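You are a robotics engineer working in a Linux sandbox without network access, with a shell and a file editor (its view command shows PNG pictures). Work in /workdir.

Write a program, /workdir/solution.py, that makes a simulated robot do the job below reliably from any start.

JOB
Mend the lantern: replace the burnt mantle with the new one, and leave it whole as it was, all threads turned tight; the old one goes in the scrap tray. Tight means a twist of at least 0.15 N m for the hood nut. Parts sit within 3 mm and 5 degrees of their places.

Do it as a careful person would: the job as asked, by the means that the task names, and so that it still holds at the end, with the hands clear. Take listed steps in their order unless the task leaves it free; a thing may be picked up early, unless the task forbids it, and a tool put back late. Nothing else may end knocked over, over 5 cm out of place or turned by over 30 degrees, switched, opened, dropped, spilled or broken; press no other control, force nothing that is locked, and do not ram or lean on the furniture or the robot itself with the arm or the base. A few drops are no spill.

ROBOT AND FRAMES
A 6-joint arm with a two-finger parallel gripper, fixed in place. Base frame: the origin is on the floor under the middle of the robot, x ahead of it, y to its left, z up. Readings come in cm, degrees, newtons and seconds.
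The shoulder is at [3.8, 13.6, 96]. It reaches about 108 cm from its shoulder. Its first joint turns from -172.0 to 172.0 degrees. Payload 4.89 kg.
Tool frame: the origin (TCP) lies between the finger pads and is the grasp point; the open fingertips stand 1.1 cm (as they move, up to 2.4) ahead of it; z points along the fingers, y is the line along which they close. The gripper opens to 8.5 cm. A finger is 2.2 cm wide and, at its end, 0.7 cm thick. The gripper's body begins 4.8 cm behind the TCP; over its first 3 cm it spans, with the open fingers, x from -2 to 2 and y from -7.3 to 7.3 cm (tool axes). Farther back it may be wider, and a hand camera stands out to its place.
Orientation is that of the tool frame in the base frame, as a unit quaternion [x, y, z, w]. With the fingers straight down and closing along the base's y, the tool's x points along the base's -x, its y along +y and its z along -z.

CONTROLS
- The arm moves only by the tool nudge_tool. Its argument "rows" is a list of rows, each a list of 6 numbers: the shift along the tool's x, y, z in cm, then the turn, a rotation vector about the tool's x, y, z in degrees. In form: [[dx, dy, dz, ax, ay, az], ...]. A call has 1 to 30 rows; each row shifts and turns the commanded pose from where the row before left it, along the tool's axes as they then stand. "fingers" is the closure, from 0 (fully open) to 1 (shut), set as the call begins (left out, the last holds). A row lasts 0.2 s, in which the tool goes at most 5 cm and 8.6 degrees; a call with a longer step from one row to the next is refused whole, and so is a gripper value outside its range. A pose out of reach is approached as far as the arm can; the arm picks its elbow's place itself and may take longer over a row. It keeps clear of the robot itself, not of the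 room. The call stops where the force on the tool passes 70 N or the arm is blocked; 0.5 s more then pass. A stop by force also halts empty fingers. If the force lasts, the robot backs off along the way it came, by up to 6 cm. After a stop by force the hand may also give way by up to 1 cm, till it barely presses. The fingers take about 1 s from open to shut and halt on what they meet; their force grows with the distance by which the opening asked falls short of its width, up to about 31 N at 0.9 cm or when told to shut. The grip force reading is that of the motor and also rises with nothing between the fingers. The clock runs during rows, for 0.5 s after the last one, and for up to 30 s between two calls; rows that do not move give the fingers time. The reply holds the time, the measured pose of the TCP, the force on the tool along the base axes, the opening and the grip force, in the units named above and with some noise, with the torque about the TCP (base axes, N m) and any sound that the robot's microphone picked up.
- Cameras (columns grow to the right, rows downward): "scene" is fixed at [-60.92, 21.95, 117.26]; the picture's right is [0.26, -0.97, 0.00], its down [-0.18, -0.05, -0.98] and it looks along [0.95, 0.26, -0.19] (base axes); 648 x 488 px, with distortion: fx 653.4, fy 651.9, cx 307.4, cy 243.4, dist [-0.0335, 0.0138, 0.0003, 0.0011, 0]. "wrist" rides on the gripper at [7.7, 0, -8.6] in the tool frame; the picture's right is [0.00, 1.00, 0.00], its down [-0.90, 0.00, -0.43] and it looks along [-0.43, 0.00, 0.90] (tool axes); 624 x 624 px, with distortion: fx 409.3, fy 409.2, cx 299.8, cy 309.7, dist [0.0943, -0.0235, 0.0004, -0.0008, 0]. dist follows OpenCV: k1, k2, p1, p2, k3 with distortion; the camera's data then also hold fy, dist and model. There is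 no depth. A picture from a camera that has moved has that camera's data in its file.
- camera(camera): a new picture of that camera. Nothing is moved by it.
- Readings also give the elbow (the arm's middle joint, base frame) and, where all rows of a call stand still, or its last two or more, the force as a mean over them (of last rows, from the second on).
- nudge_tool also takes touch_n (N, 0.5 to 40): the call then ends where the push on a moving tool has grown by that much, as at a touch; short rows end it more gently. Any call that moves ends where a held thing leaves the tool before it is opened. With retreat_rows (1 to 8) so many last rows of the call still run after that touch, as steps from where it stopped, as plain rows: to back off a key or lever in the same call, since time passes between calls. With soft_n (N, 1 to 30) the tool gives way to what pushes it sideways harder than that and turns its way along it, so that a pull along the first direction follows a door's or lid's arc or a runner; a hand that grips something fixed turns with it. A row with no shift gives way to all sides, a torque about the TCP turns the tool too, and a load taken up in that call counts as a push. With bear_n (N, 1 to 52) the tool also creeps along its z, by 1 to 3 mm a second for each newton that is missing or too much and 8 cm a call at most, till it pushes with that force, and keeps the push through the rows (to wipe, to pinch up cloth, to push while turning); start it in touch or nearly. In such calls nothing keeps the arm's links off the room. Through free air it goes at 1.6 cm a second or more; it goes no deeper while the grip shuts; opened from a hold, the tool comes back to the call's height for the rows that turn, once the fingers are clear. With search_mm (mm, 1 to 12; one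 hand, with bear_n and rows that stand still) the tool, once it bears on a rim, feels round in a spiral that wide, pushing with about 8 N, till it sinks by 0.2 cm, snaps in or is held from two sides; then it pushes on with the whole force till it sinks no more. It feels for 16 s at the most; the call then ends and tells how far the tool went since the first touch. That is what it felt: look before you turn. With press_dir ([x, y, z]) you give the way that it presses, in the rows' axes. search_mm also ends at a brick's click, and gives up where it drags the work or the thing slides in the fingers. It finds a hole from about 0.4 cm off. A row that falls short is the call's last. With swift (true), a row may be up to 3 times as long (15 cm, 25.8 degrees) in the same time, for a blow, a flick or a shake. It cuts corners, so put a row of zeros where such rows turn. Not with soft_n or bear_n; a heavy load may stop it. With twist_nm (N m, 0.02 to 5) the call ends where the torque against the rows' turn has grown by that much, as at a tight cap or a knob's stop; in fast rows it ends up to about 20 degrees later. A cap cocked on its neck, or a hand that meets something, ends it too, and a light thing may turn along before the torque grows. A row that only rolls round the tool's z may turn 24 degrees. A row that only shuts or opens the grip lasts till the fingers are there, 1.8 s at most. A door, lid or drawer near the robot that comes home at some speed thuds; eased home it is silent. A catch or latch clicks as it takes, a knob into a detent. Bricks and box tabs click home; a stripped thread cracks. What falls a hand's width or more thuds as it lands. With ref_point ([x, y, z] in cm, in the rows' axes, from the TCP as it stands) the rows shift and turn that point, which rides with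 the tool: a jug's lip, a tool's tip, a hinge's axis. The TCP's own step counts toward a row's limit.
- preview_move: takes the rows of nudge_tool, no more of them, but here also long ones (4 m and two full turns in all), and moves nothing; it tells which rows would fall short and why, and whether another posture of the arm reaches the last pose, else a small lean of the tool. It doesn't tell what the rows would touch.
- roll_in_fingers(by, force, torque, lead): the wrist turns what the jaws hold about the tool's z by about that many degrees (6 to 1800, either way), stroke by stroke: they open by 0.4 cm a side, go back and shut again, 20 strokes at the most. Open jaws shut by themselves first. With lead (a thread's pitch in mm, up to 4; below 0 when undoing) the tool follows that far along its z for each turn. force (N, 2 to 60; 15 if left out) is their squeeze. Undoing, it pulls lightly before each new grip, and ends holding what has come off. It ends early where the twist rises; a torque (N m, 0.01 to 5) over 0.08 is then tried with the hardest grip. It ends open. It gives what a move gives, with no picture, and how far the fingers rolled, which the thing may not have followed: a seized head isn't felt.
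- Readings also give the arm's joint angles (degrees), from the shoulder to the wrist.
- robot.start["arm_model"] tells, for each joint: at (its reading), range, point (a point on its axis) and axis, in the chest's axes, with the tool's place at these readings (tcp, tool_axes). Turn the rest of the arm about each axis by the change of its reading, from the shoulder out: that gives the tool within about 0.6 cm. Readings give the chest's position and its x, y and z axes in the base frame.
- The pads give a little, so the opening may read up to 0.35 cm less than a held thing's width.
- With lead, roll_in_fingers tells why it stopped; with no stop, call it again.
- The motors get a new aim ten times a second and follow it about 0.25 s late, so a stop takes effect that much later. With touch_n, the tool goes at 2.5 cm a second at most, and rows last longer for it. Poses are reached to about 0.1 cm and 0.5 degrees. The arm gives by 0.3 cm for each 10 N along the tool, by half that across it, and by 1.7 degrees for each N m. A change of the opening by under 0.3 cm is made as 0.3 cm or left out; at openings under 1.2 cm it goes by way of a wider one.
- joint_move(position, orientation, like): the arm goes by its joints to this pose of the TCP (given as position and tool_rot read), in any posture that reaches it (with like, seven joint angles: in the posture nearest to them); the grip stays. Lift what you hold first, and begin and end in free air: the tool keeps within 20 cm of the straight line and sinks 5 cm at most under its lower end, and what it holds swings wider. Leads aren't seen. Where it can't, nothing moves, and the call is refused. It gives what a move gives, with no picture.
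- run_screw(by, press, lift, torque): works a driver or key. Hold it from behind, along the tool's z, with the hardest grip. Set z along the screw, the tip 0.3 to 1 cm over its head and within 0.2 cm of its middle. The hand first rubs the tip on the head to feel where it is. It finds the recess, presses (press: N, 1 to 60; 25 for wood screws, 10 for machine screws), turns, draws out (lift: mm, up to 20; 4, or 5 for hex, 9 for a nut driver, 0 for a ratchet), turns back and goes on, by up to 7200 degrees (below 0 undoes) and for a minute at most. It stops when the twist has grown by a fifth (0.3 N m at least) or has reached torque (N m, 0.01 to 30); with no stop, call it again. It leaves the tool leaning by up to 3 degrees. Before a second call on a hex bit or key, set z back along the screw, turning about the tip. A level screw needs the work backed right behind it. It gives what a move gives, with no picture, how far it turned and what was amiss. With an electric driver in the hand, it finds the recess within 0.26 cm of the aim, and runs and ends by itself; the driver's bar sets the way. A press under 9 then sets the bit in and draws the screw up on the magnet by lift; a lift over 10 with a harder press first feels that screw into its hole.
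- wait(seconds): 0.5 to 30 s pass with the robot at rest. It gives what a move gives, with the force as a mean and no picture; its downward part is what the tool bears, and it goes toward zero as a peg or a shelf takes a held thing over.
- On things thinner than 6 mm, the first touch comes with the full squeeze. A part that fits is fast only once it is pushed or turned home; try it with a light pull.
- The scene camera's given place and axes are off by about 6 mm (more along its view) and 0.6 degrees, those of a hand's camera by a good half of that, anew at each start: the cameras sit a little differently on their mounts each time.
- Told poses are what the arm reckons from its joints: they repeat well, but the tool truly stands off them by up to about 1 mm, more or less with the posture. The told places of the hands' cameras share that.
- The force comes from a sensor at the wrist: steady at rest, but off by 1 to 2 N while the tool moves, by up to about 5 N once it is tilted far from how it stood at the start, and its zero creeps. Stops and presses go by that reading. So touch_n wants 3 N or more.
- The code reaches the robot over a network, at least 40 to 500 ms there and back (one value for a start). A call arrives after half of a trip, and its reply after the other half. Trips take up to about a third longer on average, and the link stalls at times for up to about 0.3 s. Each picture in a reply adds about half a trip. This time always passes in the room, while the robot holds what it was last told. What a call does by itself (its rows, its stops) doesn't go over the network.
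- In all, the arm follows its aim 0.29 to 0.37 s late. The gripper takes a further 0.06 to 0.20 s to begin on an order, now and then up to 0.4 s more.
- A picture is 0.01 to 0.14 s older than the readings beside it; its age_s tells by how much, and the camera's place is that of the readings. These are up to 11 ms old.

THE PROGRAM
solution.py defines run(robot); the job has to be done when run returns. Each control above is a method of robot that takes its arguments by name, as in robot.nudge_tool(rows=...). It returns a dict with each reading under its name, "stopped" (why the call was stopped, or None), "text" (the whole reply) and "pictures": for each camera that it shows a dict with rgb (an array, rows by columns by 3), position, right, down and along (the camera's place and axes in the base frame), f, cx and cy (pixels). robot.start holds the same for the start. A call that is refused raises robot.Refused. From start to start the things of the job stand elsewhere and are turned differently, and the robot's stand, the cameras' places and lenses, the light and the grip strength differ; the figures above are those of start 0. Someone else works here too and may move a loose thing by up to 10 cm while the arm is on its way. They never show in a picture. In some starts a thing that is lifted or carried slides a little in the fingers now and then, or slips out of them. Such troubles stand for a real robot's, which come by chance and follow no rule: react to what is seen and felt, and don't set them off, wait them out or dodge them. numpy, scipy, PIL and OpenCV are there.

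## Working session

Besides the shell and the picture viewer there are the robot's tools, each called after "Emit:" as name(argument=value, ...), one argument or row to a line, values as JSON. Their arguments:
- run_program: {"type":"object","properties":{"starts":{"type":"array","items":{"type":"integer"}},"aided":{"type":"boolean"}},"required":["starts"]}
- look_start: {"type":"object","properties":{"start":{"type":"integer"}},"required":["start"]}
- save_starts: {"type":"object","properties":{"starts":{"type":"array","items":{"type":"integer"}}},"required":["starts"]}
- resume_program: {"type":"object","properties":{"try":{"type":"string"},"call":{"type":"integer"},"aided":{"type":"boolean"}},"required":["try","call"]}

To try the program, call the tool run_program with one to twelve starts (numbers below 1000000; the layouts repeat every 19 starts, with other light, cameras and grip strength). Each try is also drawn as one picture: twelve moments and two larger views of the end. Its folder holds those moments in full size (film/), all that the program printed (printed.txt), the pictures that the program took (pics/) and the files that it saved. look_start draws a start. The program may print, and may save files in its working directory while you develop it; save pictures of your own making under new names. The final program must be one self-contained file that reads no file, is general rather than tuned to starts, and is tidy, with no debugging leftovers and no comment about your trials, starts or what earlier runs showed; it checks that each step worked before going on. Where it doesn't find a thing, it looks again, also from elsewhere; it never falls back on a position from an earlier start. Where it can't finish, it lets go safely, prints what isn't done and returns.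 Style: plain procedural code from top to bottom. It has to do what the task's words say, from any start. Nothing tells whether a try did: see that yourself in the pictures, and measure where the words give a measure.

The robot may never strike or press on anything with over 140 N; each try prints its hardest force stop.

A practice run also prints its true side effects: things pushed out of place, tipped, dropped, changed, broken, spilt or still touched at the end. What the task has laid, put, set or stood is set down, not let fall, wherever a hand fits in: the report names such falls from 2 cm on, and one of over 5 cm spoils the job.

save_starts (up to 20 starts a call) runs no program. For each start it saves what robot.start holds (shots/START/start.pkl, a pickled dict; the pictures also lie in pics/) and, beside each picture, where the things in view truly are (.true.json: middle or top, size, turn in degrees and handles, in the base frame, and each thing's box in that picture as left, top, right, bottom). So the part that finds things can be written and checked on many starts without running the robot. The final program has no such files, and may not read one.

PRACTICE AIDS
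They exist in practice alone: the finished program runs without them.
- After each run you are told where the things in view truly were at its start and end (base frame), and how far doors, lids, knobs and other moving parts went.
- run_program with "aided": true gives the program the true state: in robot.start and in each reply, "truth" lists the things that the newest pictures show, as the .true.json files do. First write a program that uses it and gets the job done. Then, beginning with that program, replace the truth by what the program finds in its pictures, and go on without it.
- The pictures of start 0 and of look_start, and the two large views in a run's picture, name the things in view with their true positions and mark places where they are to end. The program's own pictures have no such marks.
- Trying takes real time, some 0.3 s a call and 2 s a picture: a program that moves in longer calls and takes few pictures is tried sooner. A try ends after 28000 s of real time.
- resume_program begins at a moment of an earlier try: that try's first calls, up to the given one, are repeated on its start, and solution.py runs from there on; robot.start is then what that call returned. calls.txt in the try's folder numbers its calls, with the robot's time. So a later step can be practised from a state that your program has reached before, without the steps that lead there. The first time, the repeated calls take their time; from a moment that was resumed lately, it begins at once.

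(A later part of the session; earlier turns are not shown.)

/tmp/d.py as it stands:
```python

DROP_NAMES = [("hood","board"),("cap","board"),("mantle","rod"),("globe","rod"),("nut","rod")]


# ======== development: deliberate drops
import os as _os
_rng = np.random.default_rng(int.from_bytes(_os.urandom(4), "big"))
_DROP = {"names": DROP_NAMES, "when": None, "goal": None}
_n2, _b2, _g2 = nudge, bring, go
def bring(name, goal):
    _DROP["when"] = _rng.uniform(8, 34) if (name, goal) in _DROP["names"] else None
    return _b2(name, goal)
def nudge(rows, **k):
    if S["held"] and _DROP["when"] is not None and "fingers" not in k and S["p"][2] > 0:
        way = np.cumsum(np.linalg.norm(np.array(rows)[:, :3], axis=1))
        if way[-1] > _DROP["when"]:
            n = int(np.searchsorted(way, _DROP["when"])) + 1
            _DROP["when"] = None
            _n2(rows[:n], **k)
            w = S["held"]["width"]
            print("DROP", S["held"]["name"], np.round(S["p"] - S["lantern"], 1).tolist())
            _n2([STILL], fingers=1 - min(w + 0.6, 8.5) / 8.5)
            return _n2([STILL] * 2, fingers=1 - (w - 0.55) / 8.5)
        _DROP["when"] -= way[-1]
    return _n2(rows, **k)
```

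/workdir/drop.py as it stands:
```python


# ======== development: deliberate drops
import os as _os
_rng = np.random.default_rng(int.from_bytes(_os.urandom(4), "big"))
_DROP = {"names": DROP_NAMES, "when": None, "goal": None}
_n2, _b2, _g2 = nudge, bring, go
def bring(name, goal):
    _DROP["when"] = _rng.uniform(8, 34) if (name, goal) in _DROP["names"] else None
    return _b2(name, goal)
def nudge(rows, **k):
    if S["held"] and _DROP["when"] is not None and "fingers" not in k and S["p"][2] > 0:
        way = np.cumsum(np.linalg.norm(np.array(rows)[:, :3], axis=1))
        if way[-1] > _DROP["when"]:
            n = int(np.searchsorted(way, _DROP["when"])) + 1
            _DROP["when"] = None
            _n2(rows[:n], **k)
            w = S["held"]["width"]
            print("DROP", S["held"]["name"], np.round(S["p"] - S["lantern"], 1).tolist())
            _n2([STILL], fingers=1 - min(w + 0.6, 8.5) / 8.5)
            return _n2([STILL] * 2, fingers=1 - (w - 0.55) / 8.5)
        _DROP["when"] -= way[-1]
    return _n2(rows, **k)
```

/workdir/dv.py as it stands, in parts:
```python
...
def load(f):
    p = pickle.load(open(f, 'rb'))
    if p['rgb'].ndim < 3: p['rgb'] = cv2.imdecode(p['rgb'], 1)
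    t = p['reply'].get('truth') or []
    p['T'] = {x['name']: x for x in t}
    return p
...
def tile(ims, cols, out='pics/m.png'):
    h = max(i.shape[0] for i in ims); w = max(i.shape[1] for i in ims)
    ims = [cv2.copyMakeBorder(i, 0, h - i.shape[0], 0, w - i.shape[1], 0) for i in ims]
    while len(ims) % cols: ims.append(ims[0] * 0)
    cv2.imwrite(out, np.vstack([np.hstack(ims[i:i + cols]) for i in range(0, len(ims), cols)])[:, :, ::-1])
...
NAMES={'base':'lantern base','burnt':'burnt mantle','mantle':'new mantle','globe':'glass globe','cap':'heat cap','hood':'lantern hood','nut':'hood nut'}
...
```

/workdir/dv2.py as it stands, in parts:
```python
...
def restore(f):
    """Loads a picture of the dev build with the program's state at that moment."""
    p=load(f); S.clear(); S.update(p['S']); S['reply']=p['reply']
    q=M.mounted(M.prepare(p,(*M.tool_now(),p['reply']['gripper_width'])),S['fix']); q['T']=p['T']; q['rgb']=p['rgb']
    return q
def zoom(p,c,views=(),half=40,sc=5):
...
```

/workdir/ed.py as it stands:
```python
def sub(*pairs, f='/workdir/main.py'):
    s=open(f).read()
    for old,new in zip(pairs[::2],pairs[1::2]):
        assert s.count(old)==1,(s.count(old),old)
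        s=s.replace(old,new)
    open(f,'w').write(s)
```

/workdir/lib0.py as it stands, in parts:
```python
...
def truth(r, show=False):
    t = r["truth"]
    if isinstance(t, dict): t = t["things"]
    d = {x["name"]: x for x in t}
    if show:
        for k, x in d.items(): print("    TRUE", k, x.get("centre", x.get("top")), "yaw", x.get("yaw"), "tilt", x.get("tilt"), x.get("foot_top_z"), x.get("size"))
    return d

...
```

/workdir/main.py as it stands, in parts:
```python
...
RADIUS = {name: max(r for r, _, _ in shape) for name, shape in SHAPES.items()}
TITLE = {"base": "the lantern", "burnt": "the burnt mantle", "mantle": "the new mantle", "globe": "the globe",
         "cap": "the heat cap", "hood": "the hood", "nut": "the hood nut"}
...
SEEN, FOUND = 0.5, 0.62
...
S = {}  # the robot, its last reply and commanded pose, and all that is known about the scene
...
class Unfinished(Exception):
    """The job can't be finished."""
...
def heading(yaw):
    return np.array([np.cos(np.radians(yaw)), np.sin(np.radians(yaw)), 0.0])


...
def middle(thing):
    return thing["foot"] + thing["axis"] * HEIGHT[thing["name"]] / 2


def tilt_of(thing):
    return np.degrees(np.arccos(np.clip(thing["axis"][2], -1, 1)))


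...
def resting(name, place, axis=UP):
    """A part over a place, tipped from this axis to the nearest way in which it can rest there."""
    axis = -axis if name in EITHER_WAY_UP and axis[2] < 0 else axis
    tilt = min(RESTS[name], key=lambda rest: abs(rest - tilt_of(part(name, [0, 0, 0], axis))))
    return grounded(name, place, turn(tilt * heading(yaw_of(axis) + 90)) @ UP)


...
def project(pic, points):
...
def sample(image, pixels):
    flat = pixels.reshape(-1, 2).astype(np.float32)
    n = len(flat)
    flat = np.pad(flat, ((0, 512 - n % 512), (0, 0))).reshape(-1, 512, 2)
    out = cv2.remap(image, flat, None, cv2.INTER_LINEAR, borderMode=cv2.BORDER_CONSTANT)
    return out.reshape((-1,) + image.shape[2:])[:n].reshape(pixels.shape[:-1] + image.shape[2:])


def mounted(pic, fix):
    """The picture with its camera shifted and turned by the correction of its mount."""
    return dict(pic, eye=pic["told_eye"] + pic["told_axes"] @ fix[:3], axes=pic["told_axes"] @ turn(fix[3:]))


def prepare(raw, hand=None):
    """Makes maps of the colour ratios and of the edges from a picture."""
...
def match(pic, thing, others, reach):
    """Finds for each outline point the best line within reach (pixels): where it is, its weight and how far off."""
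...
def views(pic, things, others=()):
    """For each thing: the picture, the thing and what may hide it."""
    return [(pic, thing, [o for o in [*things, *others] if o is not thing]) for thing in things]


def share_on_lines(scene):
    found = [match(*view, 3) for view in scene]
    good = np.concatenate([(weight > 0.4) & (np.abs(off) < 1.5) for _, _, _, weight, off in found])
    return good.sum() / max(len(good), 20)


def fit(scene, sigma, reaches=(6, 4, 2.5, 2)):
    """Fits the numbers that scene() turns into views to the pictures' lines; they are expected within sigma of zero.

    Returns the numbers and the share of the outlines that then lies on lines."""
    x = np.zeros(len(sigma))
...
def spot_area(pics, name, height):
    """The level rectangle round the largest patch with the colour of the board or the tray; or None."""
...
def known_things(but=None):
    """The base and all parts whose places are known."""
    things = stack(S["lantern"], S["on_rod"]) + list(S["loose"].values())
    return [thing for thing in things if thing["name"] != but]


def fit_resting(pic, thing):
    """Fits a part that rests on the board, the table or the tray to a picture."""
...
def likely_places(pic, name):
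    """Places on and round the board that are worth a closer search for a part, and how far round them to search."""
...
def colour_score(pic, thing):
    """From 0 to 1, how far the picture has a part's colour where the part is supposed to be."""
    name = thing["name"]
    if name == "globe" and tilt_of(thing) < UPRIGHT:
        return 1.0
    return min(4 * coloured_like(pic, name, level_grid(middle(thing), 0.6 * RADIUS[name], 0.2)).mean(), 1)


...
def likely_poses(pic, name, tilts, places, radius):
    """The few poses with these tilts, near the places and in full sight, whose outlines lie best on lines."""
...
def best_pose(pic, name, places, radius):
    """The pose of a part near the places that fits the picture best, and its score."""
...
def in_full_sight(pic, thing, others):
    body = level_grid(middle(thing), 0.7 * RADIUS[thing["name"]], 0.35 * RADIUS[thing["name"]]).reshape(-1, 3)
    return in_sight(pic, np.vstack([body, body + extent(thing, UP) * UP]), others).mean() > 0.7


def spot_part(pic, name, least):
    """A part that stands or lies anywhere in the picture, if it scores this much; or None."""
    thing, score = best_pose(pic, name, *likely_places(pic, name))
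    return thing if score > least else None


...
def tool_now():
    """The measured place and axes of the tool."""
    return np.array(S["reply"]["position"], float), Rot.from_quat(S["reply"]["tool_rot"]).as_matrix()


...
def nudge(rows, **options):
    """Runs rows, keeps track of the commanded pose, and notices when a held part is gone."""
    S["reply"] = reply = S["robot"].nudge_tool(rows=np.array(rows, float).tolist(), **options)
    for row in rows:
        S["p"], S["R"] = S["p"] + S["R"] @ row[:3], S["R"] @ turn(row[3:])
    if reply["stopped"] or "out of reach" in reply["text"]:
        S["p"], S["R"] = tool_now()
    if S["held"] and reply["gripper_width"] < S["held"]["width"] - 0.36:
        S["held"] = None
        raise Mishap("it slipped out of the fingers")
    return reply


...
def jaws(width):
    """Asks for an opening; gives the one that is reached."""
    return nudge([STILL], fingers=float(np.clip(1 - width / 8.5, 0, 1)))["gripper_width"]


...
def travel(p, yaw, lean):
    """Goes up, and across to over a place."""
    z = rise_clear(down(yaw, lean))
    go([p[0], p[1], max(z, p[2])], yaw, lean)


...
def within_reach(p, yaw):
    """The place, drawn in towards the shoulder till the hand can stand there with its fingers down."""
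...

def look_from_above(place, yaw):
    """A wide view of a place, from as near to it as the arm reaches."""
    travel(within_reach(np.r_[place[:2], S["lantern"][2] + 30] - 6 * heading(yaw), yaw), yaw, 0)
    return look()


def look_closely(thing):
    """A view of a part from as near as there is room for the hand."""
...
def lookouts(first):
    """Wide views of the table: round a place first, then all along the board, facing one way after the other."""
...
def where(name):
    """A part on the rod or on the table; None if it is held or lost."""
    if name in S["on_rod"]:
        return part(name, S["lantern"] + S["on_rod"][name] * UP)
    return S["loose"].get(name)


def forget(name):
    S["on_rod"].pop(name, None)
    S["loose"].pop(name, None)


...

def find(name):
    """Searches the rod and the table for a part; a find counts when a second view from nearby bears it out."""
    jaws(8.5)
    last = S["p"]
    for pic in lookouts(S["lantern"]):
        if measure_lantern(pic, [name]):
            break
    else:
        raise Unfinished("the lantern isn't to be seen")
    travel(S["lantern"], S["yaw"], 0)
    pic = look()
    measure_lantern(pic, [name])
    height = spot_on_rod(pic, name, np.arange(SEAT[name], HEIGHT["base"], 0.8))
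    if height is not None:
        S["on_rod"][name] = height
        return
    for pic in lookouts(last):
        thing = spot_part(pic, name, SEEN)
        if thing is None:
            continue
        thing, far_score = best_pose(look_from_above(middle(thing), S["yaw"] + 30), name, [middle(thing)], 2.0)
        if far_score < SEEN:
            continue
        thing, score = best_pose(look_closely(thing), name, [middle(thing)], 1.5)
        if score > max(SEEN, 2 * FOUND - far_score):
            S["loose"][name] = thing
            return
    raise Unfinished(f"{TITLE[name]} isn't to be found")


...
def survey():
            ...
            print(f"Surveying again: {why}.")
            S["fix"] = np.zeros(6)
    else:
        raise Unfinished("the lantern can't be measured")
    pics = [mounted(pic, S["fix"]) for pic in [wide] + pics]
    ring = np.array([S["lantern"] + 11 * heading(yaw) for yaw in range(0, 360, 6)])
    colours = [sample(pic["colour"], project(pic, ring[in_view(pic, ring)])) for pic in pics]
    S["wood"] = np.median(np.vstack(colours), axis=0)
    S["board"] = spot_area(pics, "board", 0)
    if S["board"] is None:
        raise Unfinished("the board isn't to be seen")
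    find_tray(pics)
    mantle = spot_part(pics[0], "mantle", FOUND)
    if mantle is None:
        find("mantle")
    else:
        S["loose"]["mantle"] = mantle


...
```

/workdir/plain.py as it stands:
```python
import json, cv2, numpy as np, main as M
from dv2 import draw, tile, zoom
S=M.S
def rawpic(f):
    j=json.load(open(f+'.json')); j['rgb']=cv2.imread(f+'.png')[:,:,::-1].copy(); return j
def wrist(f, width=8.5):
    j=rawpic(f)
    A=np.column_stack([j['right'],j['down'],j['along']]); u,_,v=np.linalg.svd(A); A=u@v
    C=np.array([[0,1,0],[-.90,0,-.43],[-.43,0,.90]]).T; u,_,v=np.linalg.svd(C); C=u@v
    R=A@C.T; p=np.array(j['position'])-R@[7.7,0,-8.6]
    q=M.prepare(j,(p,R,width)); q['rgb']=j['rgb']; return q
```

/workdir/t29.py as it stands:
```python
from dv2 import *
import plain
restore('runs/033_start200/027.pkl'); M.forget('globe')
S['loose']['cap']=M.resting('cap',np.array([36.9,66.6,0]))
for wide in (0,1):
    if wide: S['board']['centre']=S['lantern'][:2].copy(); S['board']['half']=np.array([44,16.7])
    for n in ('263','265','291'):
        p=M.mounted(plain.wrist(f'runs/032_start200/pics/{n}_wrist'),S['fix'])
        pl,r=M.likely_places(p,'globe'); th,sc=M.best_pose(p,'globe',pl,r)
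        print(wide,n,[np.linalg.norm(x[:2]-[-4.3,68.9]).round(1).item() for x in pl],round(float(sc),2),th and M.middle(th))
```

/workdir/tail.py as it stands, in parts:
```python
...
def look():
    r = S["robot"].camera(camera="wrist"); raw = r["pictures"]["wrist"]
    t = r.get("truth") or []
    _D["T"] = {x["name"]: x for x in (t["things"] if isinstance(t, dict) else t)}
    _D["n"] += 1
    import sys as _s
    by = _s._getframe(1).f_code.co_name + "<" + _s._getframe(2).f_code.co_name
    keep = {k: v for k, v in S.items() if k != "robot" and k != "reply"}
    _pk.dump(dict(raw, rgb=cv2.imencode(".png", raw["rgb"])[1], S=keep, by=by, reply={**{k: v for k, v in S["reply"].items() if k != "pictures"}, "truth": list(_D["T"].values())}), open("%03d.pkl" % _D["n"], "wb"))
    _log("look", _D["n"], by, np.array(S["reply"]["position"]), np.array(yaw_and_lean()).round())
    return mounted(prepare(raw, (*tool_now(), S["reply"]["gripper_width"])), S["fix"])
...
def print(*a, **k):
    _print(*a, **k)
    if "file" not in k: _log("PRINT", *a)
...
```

Emit:
save_starts(
  starts=[5060,5061,5062,5063,5064,5065,5066,5067,5068,5069,5070,5071,5072,5073,5074,5075,5076,5077,5078,5079],
)

```text
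shots/5060: start.pkl, pics/000_scene.true.json, pics/000_wrist.true.json
shots/5061: start.pkl, pics/000_scene.true.json, pics/000_wrist.true.json
shots/5062: start.pkl, pics/000_scene.true.json, pics/000_wrist.true.json
shots/5063: start.pkl, pics/000_scene.true.json, pics/000_wrist.true.json
shots/5064: start.pkl, pics/000_scene.true.json, pics/000_wrist.true.json
shots/5065: start.pkl, pics/000_scene.true.json, pics/000_wrist.true.json
shots/5066: start.pkl, pics/000_scene.true.json, pics/000_wrist.true.json
shots/5067: start.pkl, pics/000_scene.true.json, pics/000_wrist.true.json
shots/5068: start.pkl, pics/000_scene.true.json, pics/000_wrist.true.json
shots/5069: start.pkl, pics/000_scene.true.json, pics/000_wrist.true.json
shots/5070: start.pkl, pics/000_scene.true.json, pics/000_wrist.true.json
shots/5071: start.pkl, pics/000_scene.true.json, pics/000_wrist.true.json
shots/5072: start.pkl, pics/000_scene.true.json, pics/000_wrist.true.json
shots/5073: start.pkl, pics/000_scene.true.json, pics/000_wrist.true.json
shots/5074: start.pkl, pics/000_scene.true.json, pics/000_wrist.true.json
shots/5075: start.pkl, pics/000_scene.true.json, pics/000_wrist.true.json
shots/5076: start.pkl, pics/000_scene.true.json, pics/000_wrist.true.json
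shots/5077: start.pkl, pics/000_scene.true.json, pics/000_wrist.true.json
shots/5078: start.pkl, pics/000_scene.true.json, pics/000_wrist.true.json
shots/5079: start.pkl, pics/000_scene.true.json, pics/000_wrist.true.json
```

```bash
cd /workdir; cat > t30.py <<'E'
import cv2,glob,numpy as np,sys
fs=sorted(glob.glob('shots/5???/pics/000_wrist.png'))+['runs/032_start206/pics/000_wrist.png','runs/032_start200/pics/000_wrist.png']
ims=[]
for f in fs:
    w=cv2.imread(f); s=cv2.imread(f.replace('wrist','scene'))
    im=np.hstack([cv2.resize(w,(80,80),interpolation=cv2.INTER_AREA),cv2.resize(s,(106,80),interpolation=cv2.INTER_AREA)])
    cv2.putText(im,f.split('/')[1][-4:],(0,76),0,0.4,(255,0,255),1); ims.append(im[:,:,::-1])
from dv import tile
tile(ims,8,'pics/expo.png')
E
python3 t30.py
```

```text
(no output)
```

View /workdir/pics/expo.png

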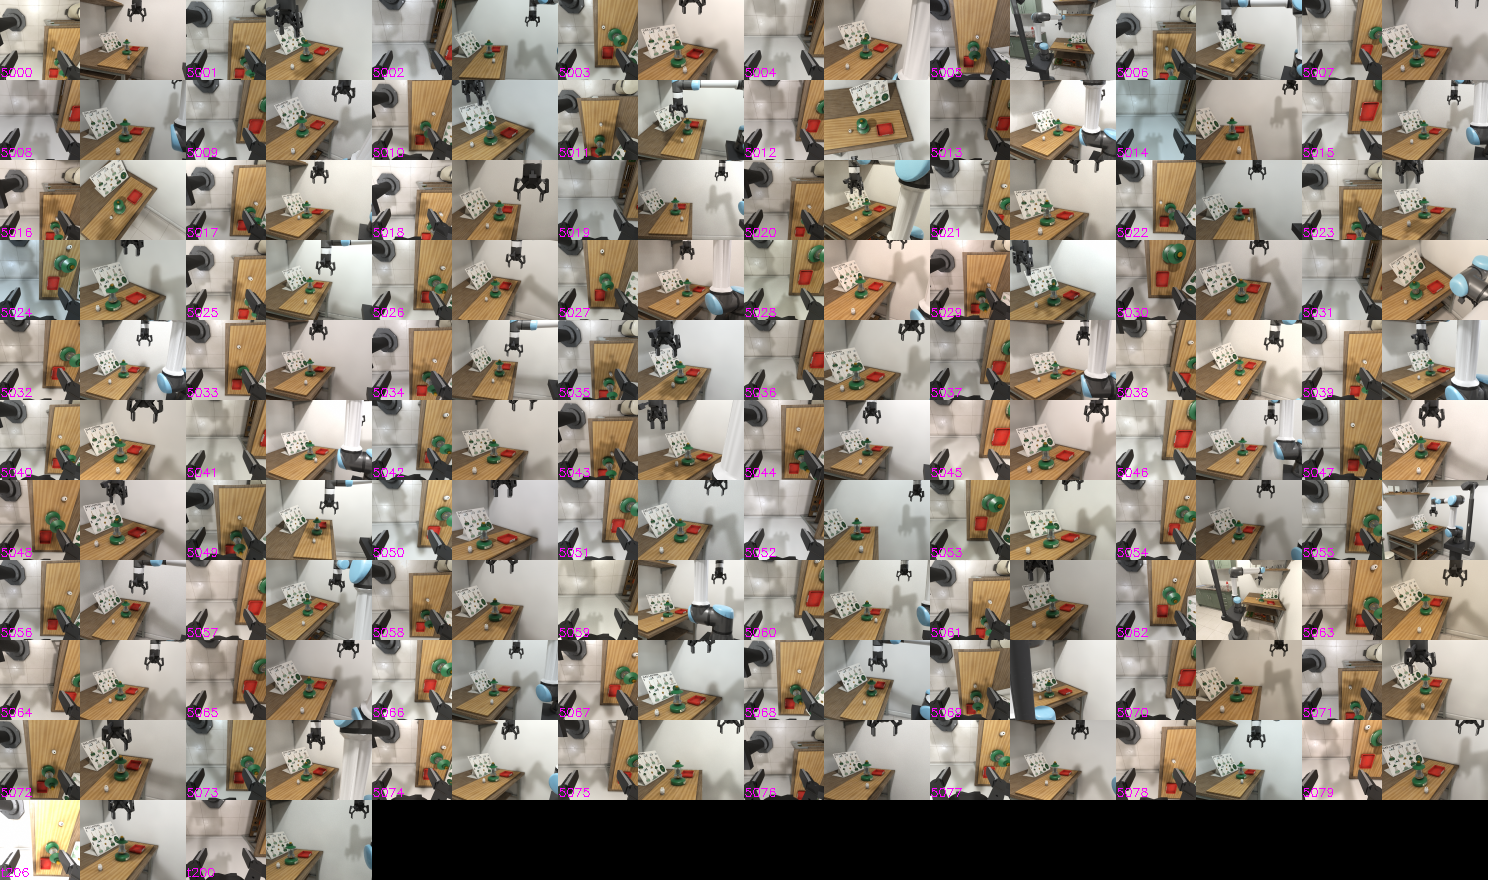

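```bash
cd /workdir; cp main.py main_before_search.py; cat > t31.py <<'E'
"""Evaluates spot_part on logged wide views, with degraded copies."""
import sys,random,importlib,collections
import dv2
from dv2 import *
M=importlib.import_module(sys.argv[1]); dv2.M=M; S=dv2.S=M.S
mode=sys.argv[2]; N=int(sys.argv[3]); names=sys.argv[4].split(',') if len(sys.argv)>4 else None
def degrade(rgb):
    x=rgb.astype(np.float32)
    if mode=='bright': x=x*2.0
    if mode=='dark': x=x*0.4+np.random.default_rng(0).normal(0,2,x.shape)
    if mode=='blue': x=x*[0.8,0.97,1.12]
    if mode=='warm': x=x*[1.12,0.97,0.78]
    if mode=='blur': x=cv2.GaussianBlur(x,(0,0),1.5)
    if mode=='noise': x=x+np.random.default_rng(0).normal(0,7,x.shape)
    return np.clip(x,0,255).astype(np.uint8)
def rest(f):
    p=load(f); S.clear(); S.update(p['S']); S['reply']=p['reply']; p['rgb']=degrade(p['rgb'])
    q=M.mounted(M.prepare(p,(*M.tool_now(),p['reply']['gripper_width'])),S['fix']); q['T']=p['T']; q['rgb']=p['rgb']
    if mode!='plain':
        w=S['wood']; l=w[2]-(w[0]+w[1])/3+np.array([w[0],0,w[1]]); c=np.exp(l)-8
        l=np.log(degrade(np.tile(c,(40,40,1))).mean((0,1))+8); S['wood']=np.array([l[0]-l[1],l[2]-l[1],l.mean()])
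    return q
try: CASES=pickle.load(open('cases.pkl','rb'))
except FileNotFoundError:
    CASES=[]
    for f in sorted(glob.glob('runs/027_*/*.pkl')+glob.glob('runs/031_*/*.pkl')+glob.glob('runs/033_*/*.pkl')):
        q=pickle.load(open(f,'rb'))
        if not q['by'].startswith('look_from_above') or 'board' not in q['S'] or q['S']['held']: continue
        p=rest(f)
        for n,NN in NAMES.items():
            t=p['T'].get(NN)
            if n=='base' or n in S['on_rod']: continue
            if t is None: CASES.append((f,n,None)); continue
            if t['foot_top_z'][0]>74.2: continue
            th=M.resting(n,np.array(t['centre']))
            if M.in_full_sight(p,th,M.known_things(but=n)): CASES.append((f,n,t))
    pickle.dump(CASES,open('cases.pkl','wb'))
print(collections.Counter((n,None if t is None else t['tilt']>5) for _,n,t in CASES)) if N==0 else 0
random.seed(2); by=collections.defaultdict(list)
for c in CASES: by[c[1],c[2] is not None].append(c)
for (n,pos),cs in sorted(by.items()):
    if N==0 or (names and n not in names): continue
    random.shuffle(cs); out=[]; t0=time.time(); cs=cs[:N if pos else N//2]
    for f,_,t in cs:
        p=rest(f); M.forget(n)
        th,sc=M.best_pose(p,n,*M.likely_places(p,n))
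        ok=t is not None and th is not None and np.linalg.norm(M.middle(th)-t['centre'])<1.0 and (M.tilt_of(th)>5)==(t['tilt']>5)
        out.append(f"{sc:.2f}"+("" if ok or t is None else "!"+f[9:].replace('start','')[:-4]))
    print(mode,n,'present' if pos else 'absent ',' '.join(out),f'{(time.time()-t0)/max(len(cs),1):.1f}s',flush=True)
E
python3 - <<'E'
from ed import sub
sub('''    """Places on and round the board that are worth a closer search for a part, and how far round them to search."""
''','''    """Places on and round the board that are worth a closer search for a part, and how far round them to search.

    They are those with the part's colour, and those where its outline would lie on lines if it stood there."""
''','''        peaks[np.linalg.norm(cells - places[-1], axis=2) < 1.5 * RADIUS[name]] = 0
''','''        peaks[np.linalg.norm(cells - places[-1], axis=2) < 1.5 * RADIUS[name]] = 0
    tiles = cells[::20, ::20][allowed[::20, ::20]]
    places += [middle(thing) for thing in likely_poses(pic, name, [0], tiles, 3.5)]
''','''    grey = (blue > 0.23) & (np.abs(red + 0.17) < 0.16)
''','''    grey = (blue > 0.23) & (red > -0.33) & (red < 0.06)
''')
E
export OMP_NUM_THREADS=1; python3 t31.py main plain 0; python3 t29.py; (python3 t31.py main_before_search plain 10 > /tmp/a.txt &  python3 t31.py main plain 10 > /tmp/b.txt; wait); cat /tmp/a.txt; echo; cat /tmp/b.txt
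```

```text
Counter({('burnt', False): 45, ('cap', False): 43, ('nut', False): 35, ('globe', False): 30, ('hood', False): 29, ('mantle', False): 23, ('nut', True): 13, ('cap', None): 8})
0 263 [38.5, 9.5, 4.2, 34.8, 0.9, 34.9] 0.64 [-4.52 69.67 75.99]
0 265 [38.4, 44.1, 47.4, 0.7, 0.7, 0.7] 0.72 [-5.03 68.89 75.99]
0 291 [38.9, 37.1, 44.1, 42.4, 15.9, 53.2, 0.8, 33.9, 33.9] 0.63 [-4.64 68.38 75.99]
1 263 [38.5, 27.4, 15.1, 17.8, 21.9, 3.8, 36.1, 0.2, 0.2] 0.88 [-4.46 68.87 77.49]
1 265 [38.5, 44.2, 25.1, 21.0, 15.6, 29.3, 0.1, 0.0, 14.7] 0.97 [-4.38 68.85 77.49]
1 291 [38.7, 37.2, 44.2, 15.7, 42.4, 53.2, 0.1, 0.1, 33.7] 0.97 [-4.38 68.89 77.49]
plain burnt present 0.00!206/029 0.83 0.83 0.92 0.94 0.94 0.96 0.79 0.94 0.83 0.8s
plain cap absent  0.45 0.52 0.50 0.01 0.40 2.9s
plain cap present 0.89 0.94 0.36!206/039 0.99 0.90 1.00 0.99 0.86 1.00 0.99 2.0s
plain globe present 0.60!111/022 0.46!117/022 0.49!104/030 0.51!116/024 0.21!206/024 0.56!109/022 0.69!103/022 0.00!206/027 0.30!206/039 0.00!206/032 1.3s
plain hood present 0.93 0.85 1.00 0.99 0.99 0.94 1.00 0.93 0.95 0.96 0.5s
plain mantle present 0.43!206/038 0.87 0.49!206/041 0.86 0.43!206/030 0.44!206/037 0.44!206/027 0.42!206/042 0.51!206/032 0.85 1.2s
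plain nut present 0.94 0.96!206/042 0.86!104/033 0.87 0.80 0.81 1.00 0.90 0.82!206/041 0.90 0.7s

plain burnt present 0.36!206/029 0.85 0.83 0.92 0.94 0.94 0.96 0.79 0.94 0.83 1.6s
plain cap absent  0.55 0.57 0.46 0.31 0.43 4.7s
plain cap present 0.89 0.94 0.26!206/039 0.99 0.90 1.00 0.99 0.86 1.00 0.99 3.9s
plain globe present 0.92 0.92 0.94 0.89 0.99 0.99 0.97 0.91 0.46!206/039 0.83 1.7s
plain hood present 0.93 0.85 1.00 0.99 0.99 0.94 1.00 0.93 0.95 0.96 1.2s
plain mantle present 0.67 0.87 0.58 0.86 0.63 0.65!206/037 0.63 0.56 0.64 0.85 2.1s
plain nut present 0.94 0.96!206/042 0.86!104/033 0.87 0.80 0.84 1.00 0.90 0.89!206/041 0.90 1.2s
```

```bash
cd /workdir; cat > t32.py <<'E'
from dv2 import *
import sys
ims=[]
for a in sys.argv[1:]:
    run,k,n=a.split(':'); f=glob.glob(f'runs/0[23][1-7]_start{run}/{k}.pkl')[-1]
    p=restore(f); t=p['T'][NAMES[n]]; M.forget(n)
    th,sc=M.best_pose(p,n,*M.likely_places(p,n))
    tt,ts=M.fit_resting(p,M.resting(n,np.array(t['centre'])))
    print(a,'best',round(sc,2),(M.middle(th)-t['centre']).round(1),round(M.tilt_of(th)),'true tilt',t['tilt'],'at truth',round(ts,2),'colour',round(M.colour_score(p,tt),2),(M.middle(tt)-t['centre']).round(1))
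    ims.append(zoom(p,t['centre'],M.views(p,[tt],M.known_things()),half=50,sc=3))
tile(ims,4)
E
python3 t32.py 206:029:burnt 206:039:cap 206:039:globe 206:037:mantle 206:030:mantle 206:042:nut 206:041:nut 104:033:nut
```

```text
206:029:burnt best 0.36 [ 0.9  0.1 -0.1] 18 true tilt 0 at truth 0.83 colour 0.0 [ 0.1 -0.1  0. ]
206:039:cap best 0.26 [34.9  0.4  1. ] 131 true tilt 0 at truth 0.4 colour 1 [0.  0.3 0. ]
206:039:globe best 0.46 [ 3.9 12.2 -0. ] 0 true tilt 0 at truth 0.67 colour 1.0 [-0.  0. -0.]
206:037:mantle best 0.65 [-0.5  0.4 -0.8] 90 true tilt 0 at truth 0.63 colour 1 [0.1 0.1 0. ]
206:030:mantle best 0.63 [0.1 0.1 0. ] 0 true tilt 0 at truth 0.61 colour 1 [0.1 0.1 0. ]
206:042:nut best 0.96 [-0.3  0.   0.4] 90 true tilt 0 at truth 0.75 colour 1 [-0.  0. -0.]
206:041:nut best 0.89 [-0.2  0.1  0.4] 90 true tilt 0 at truth 0.75 colour 1 [-0.1  0.1 -0. ]
104:033:nut best 0.86 [-0.1 -0.   0.4] 90 true tilt 0 at truth 0.8 colour 1 [-0.  0.  0.]
```

View /workdir/pics/m.png

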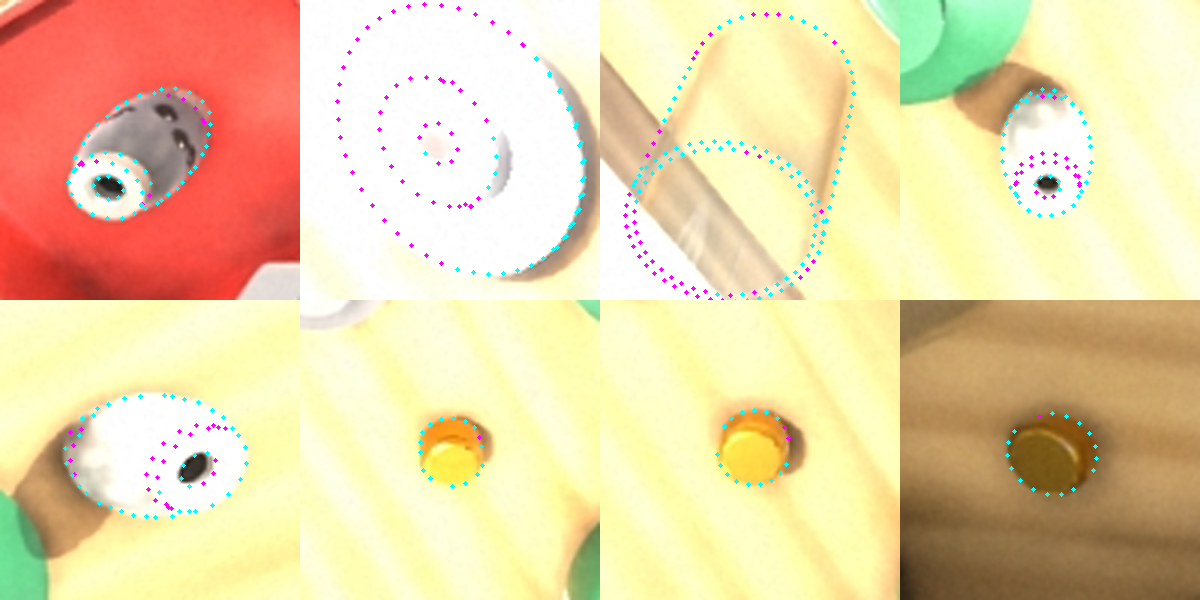

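```bash
cd /workdir; python3 - <<'E'
from ed import sub
sub('''def share_on_lines(scene):
    found = [match(*view, 3) for view in scene]
    good = np.concatenate([(weight > 0.4) & (np.abs(off) < 1.5) for _, _, _, weight, off in found])
    return good.sum() / max(len(good), 20)
''','''def share_on_lines(scene):
    """The share of the outlines that lies on lines; a miss counts less where the picture is washed out to white."""
    hits, misses = 0, 0
    for pic, thing, others in scene:
        arms, _, _, weight, off = match(pic, thing, others, 3)
        good = (weight > 0.4) & (np.abs(off) < 1.5)
        white = sample(pic["colour"], project(pic, thing["foot"] + arms))[:, 2] > 5.55
        hits, misses = hits + good.sum(), misses + np.where(white, 0.4, 1.0)[~good].sum()
    return hits / max(hits + misses, 20)
''',
'''    """A wide view of a place, from as near to it as the arm reaches."""
    travel(within_reach(np.r_[place[:2], S["lantern"][2] + 30] - 6 * heading(yaw), yaw), yaw, 0)
    return look()
''','''    """A wide view of a place, from as near to it as the arm reaches; it may show more of the board's length."""
    travel(within_reach(np.r_[place[:2], S["lantern"][2] + 30] - 6 * heading(yaw), yaw), yaw, 0)
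    pic = look()
    board = spot_area(S["board_pics"] + [pic], "board", 0)
    longer, wider = board["half"] - S["board"]["half"]
    if longer > 1 > wider:
        S["board"], S["board_pics"] = board, S["board_pics"] + [pic]
    return pic
''',
'''def find(name):
    """Searches the rod and the table for a part; a find counts when a second view from nearby bears it out."""
''','''def find_on_table(name, first):
    """Searches the table for a part, from a place outwards; a find counts when two nearer views bear it out."""
    for pic in lookouts(first):
        thing = spot_part(pic, name, SEEN)
        if thing is None:
            continue
        thing, far_score = best_pose(look_from_above(middle(thing), S["yaw"] + 30), name, [middle(thing)], 2.0)
        if far_score < SEEN:
            continue
        thing, score = best_pose(look_closely(thing), name, [middle(thing)], 1.5)
        if score > max(SEEN, 2 * FOUND - far_score):
            S["loose"][name] = thing
            return
    raise Unfinished(f"{TITLE[name]} isn't to be found")


def find(name):
    """Searches the rod and then the table for a part that is lost."""
''',
'''    if height is not None:
        S["on_rod"][name] = height
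        return
    for pic in lookouts(last):
        thing = spot_part(pic, name, SEEN)
        if thing is None:
            continue
        thing, far_score = best_pose(look_from_above(middle(thing), S["yaw"] + 30), name, [middle(thing)], 2.0)
        if far_score < SEEN:
            continue
        thing, score = best_pose(look_closely(thing), name, [middle(thing)], 1.5)
        if score > max(SEEN, 2 * FOUND - far_score):
            S["loose"][name] = thing
            return
    raise Unfinished(f"{TITLE[name]} isn't to be found")
''','''    if height is None:
        find_on_table(name, last)
    else:
        S["on_rod"][name] = height
''',
'''    S["board"] = spot_area(pics, "board", 0)
''','''    S["board"], S["board_pics"] = spot_area(pics, "board", 0), pics
''',
'''    mantle = spot_part(pics[0], "mantle", FOUND)
    if mantle is None:
        find("mantle")
    else:
        S["loose"]["mantle"] = mantle
''','''    mantle = spot_part(pics[0], "mantle", SEEN)
    jaws(8.5)
    find_on_table("mantle", S["lantern"] if mantle is None else middle(mantle))
''')
sub('k != "robot" and k != "reply"}','k not in ("robot", "reply", "board_pics")}',f='tail.py')
E
export OMP_NUM_THREADS=1; (for m in plain bright dark; do python3 t31.py main $m 10; done > /tmp/a.txt & for m in blue warm blur noise; do python3 t31.py main $m 8; done > /tmp/b.txt; wait) ; cat /tmp/a.txt; echo; cat /tmp/b.txt
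```

```text
plain burnt present 0.36!206/029 0.85 0.83 0.92 0.94 0.94 0.96 0.79 0.94 0.83 1.6s
plain cap absent  0.55 0.57 0.46 0.42 0.43 4.6s
plain cap present 0.94 0.94 0.33!206/039 0.99 0.90 1.00 0.99 0.86 1.00 0.99 4.0s
plain globe present 0.92 0.92 0.94 0.89 0.99 0.99 0.97 0.91 0.47!206/039 0.83 1.8s
plain hood present 0.93 0.87 1.00 0.99 0.99 0.94 1.00 0.93 0.95 0.96 1.2s
plain mantle present 0.82 0.87 0.78 0.86 0.73 0.76 0.76 0.73 0.79 0.85 1.6s
plain nut present 0.94 0.96!206/042 0.86!104/033 0.87 0.80 0.84 1.00 0.90 0.89!206/041 0.90 1.1s
bright burnt present 0.00 0.88 0.18!111/037 0.94 0.94 0.63 0.99 0.52!116/024 0.97 0.30!111/034 1.6s
bright cap absent  0.42 0.50 0.59 0.00 0.02 4.1s
bright cap present 0.82 0.93 0.00!206/039 0.98 0.91 1.00 0.96 0.89 0.99 0.99 3.4s
bright globe present 0.90 0.83 0.81 0.66 0.54!206/024 0.91 0.99 0.42!206/027 0.51!206/039 0.44!206/032 1.7s
bright hood present 0.94 0.93 0.64 0.99 0.94 0.93 0.84 0.74 0.96 0.96 1.3s
bright mantle present 0.00!206/038 0.88 0.00!206/041 0.86 0.00!206/030 0.00!206/037 0.00!206/027 0.00!206/042 0.00!206/032 0.85 1.7s
bright nut present 1.06 0.94!206/042 0.86!104/033 0.89 0.80 0.91 0.82!206/029 0.95 0.93!206/041 0.90 1.1s
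dark burnt present 0.43 0.85 0.85 0.89 0.94 0.94 0.96 0.80 0.93 0.86 1.4s
dark cap absent  0.69 0.56 0.68 0.29 0.00 4.4s
dark cap present 0.88 0.95 0.33!206/039 0.99 0.88 1.00 0.99 0.81 1.00 0.99 3.5s
dark globe present 0.88 0.87 0.89 0.84 0.99 0.97 0.91 0.90 0.52!206/039 0.86 1.9s
dark hood present 0.94 0.87 0.97 0.96 0.99 0.94 0.99 0.94 0.96 0.96 1.3s
dark mantle present 0.68 0.84 0.57 0.86 0.68!206/030 0.62 0.64 0.58 0.64 0.85 2.2s
dark nut present 0.96 0.96!206/042 0.89!104/033 0.82 0.90 0.78 1.00 0.90 0.80 0.90 1.3s

blue burnt present 0.39!206/029 0.82 0.86 0.92 0.94 0.94 0.96 0.79 1.6s
blue cap absent  0.59 0.60 0.46 0.00 4.6s
blue cap present 0.91 0.94 0.05!206/039 0.99 0.93 1.00 0.99 0.86 3.8s
blue globe present 0.92 0.92 0.93 0.89 0.88 0.99 0.97 0.90 1.8s
blue hood present 0.93 0.86 1.00 0.99 0.99 0.94 1.00 0.93 1.3s
blue mantle present 0.02 0.87 0.02!206/041 0.86 0.04!206/030 0.29!206/037 0.20!206/027 0.49!206/042 1.9s
blue nut present 0.96 0.96!206/042 0.86!104/033 0.85 0.80 0.84 1.00 0.90 1.1s
warm burnt present 0.06!206/029 0.83 0.82 0.92 0.94 0.94 0.96 0.79 1.4s
warm cap absent  0.59 0.60 0.47 0.30 4.3s
warm cap present 0.90 0.94 0.19!206/039 0.99 0.93 1.00 1.00 0.88 3.4s
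warm globe present 0.91 0.91 0.94 0.89 1.00 0.99 0.97 0.91 1.6s
warm hood present 0.92 0.85 1.00 0.98 0.99 0.94 1.00 0.93 1.1s
warm mantle present 0.67 0.90 0.70!206/041 0.89 0.63 0.64!206/037 0.61 0.56 2.0s
warm nut present 0.94 0.96!206/042 0.86!104/033 0.89 0.80 0.81 1.00 0.90 1.0s
blur burnt present 0.56!206/029 0.79 0.79 0.89 0.90 0.87 0.88 0.73 1.4s
blur cap absent  0.38 0.36 0.39 0.41 4.3s
blur cap present 0.87 0.86 0.33!206/039 0.92 0.85 0.93 0.95 0.80 3.5s
blur globe present 0.87 0.83 0.85 0.80 0.90 0.89 0.86 0.30!206/027 1.6s
blur hood present 0.89 0.87 0.95 0.94 0.99 0.94 0.95 0.94 1.1s
blur mantle present 0.75 0.80 0.67 0.80 0.69 0.80 0.70 0.42!206/042 1.9s
blur nut present 0.86 0.96!206/042 0.89!104/033 0.83 0.84!114/035 0.78 1.00 0.95 1.1s
noise burnt present 0.56 0.85 0.89 0.89 0.96 0.93 0.96 0.82 1.5s
noise cap absent  0.63 0.80 0.68 0.60 4.6s
noise cap present 0.91 0.96 0.31!206/039 1.00 0.88 1.00 1.00 0.81 4.0s
noise globe present 0.76!111/022 0.75!117/022 0.85!104/030 0.71!116/024 0.99 0.78!109/022 0.79!103/022 0.69!206/027 2.0s
noise hood present 0.94 0.88 1.00 0.96 0.99 0.95 0.99 0.96 1.3s
noise mantle present 0.82 0.86 0.75 0.88 0.73!206/030 0.75 0.73 0.75 2.2s
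noise nut present 0.98 0.96!206/042 0.89!104/033 0.89 0.90 0.78 1.00 0.90 1.3s
```

```bash
cd /workdir && ls && wc -l main.py && cat mk.sh && cat fn.sh && awk 'length>120' main.py | head
```

```text
aided1.py
cases.pkl
drop.py
dv.py
dv2.py
ed.py
fix.pkl
fix2.pkl
fn.sh
globes.pkl
lib0.py
main.py
main_before_search.py
main_ridge.py
mk.sh
mkres.py
mont.py
ov.py
pics
plain.py
prof.py
runs
shots
solution.py
start0
t1.py
t10.py
t11.py
t12.py
t13.py
t14.py
t15.py
t16.py
t17.py
t18.py
t19.py
t2.py
t20.py
t21.py
t22.py
t23.py
t24.py
t25.py
t26.py
t27.py
t28.py
t29.py
t3.py
t30.py
t31.py
t32.py
t4.py
t5.py
t6.py
t7.py
t7g.py
t8.py
t9.py
tail.py
vis.py
1406 main.py
#!/bin/bash
cat /workdir/main.py /workdir/tail.py $1 > /workdir/solution.py
mkd () 
{ 
    ( echo;
    echo "DROP_NAMES = $1";
    cat drop.py ) > /tmp/d.py;
    ./mk.sh /tmp/d.py
}
```

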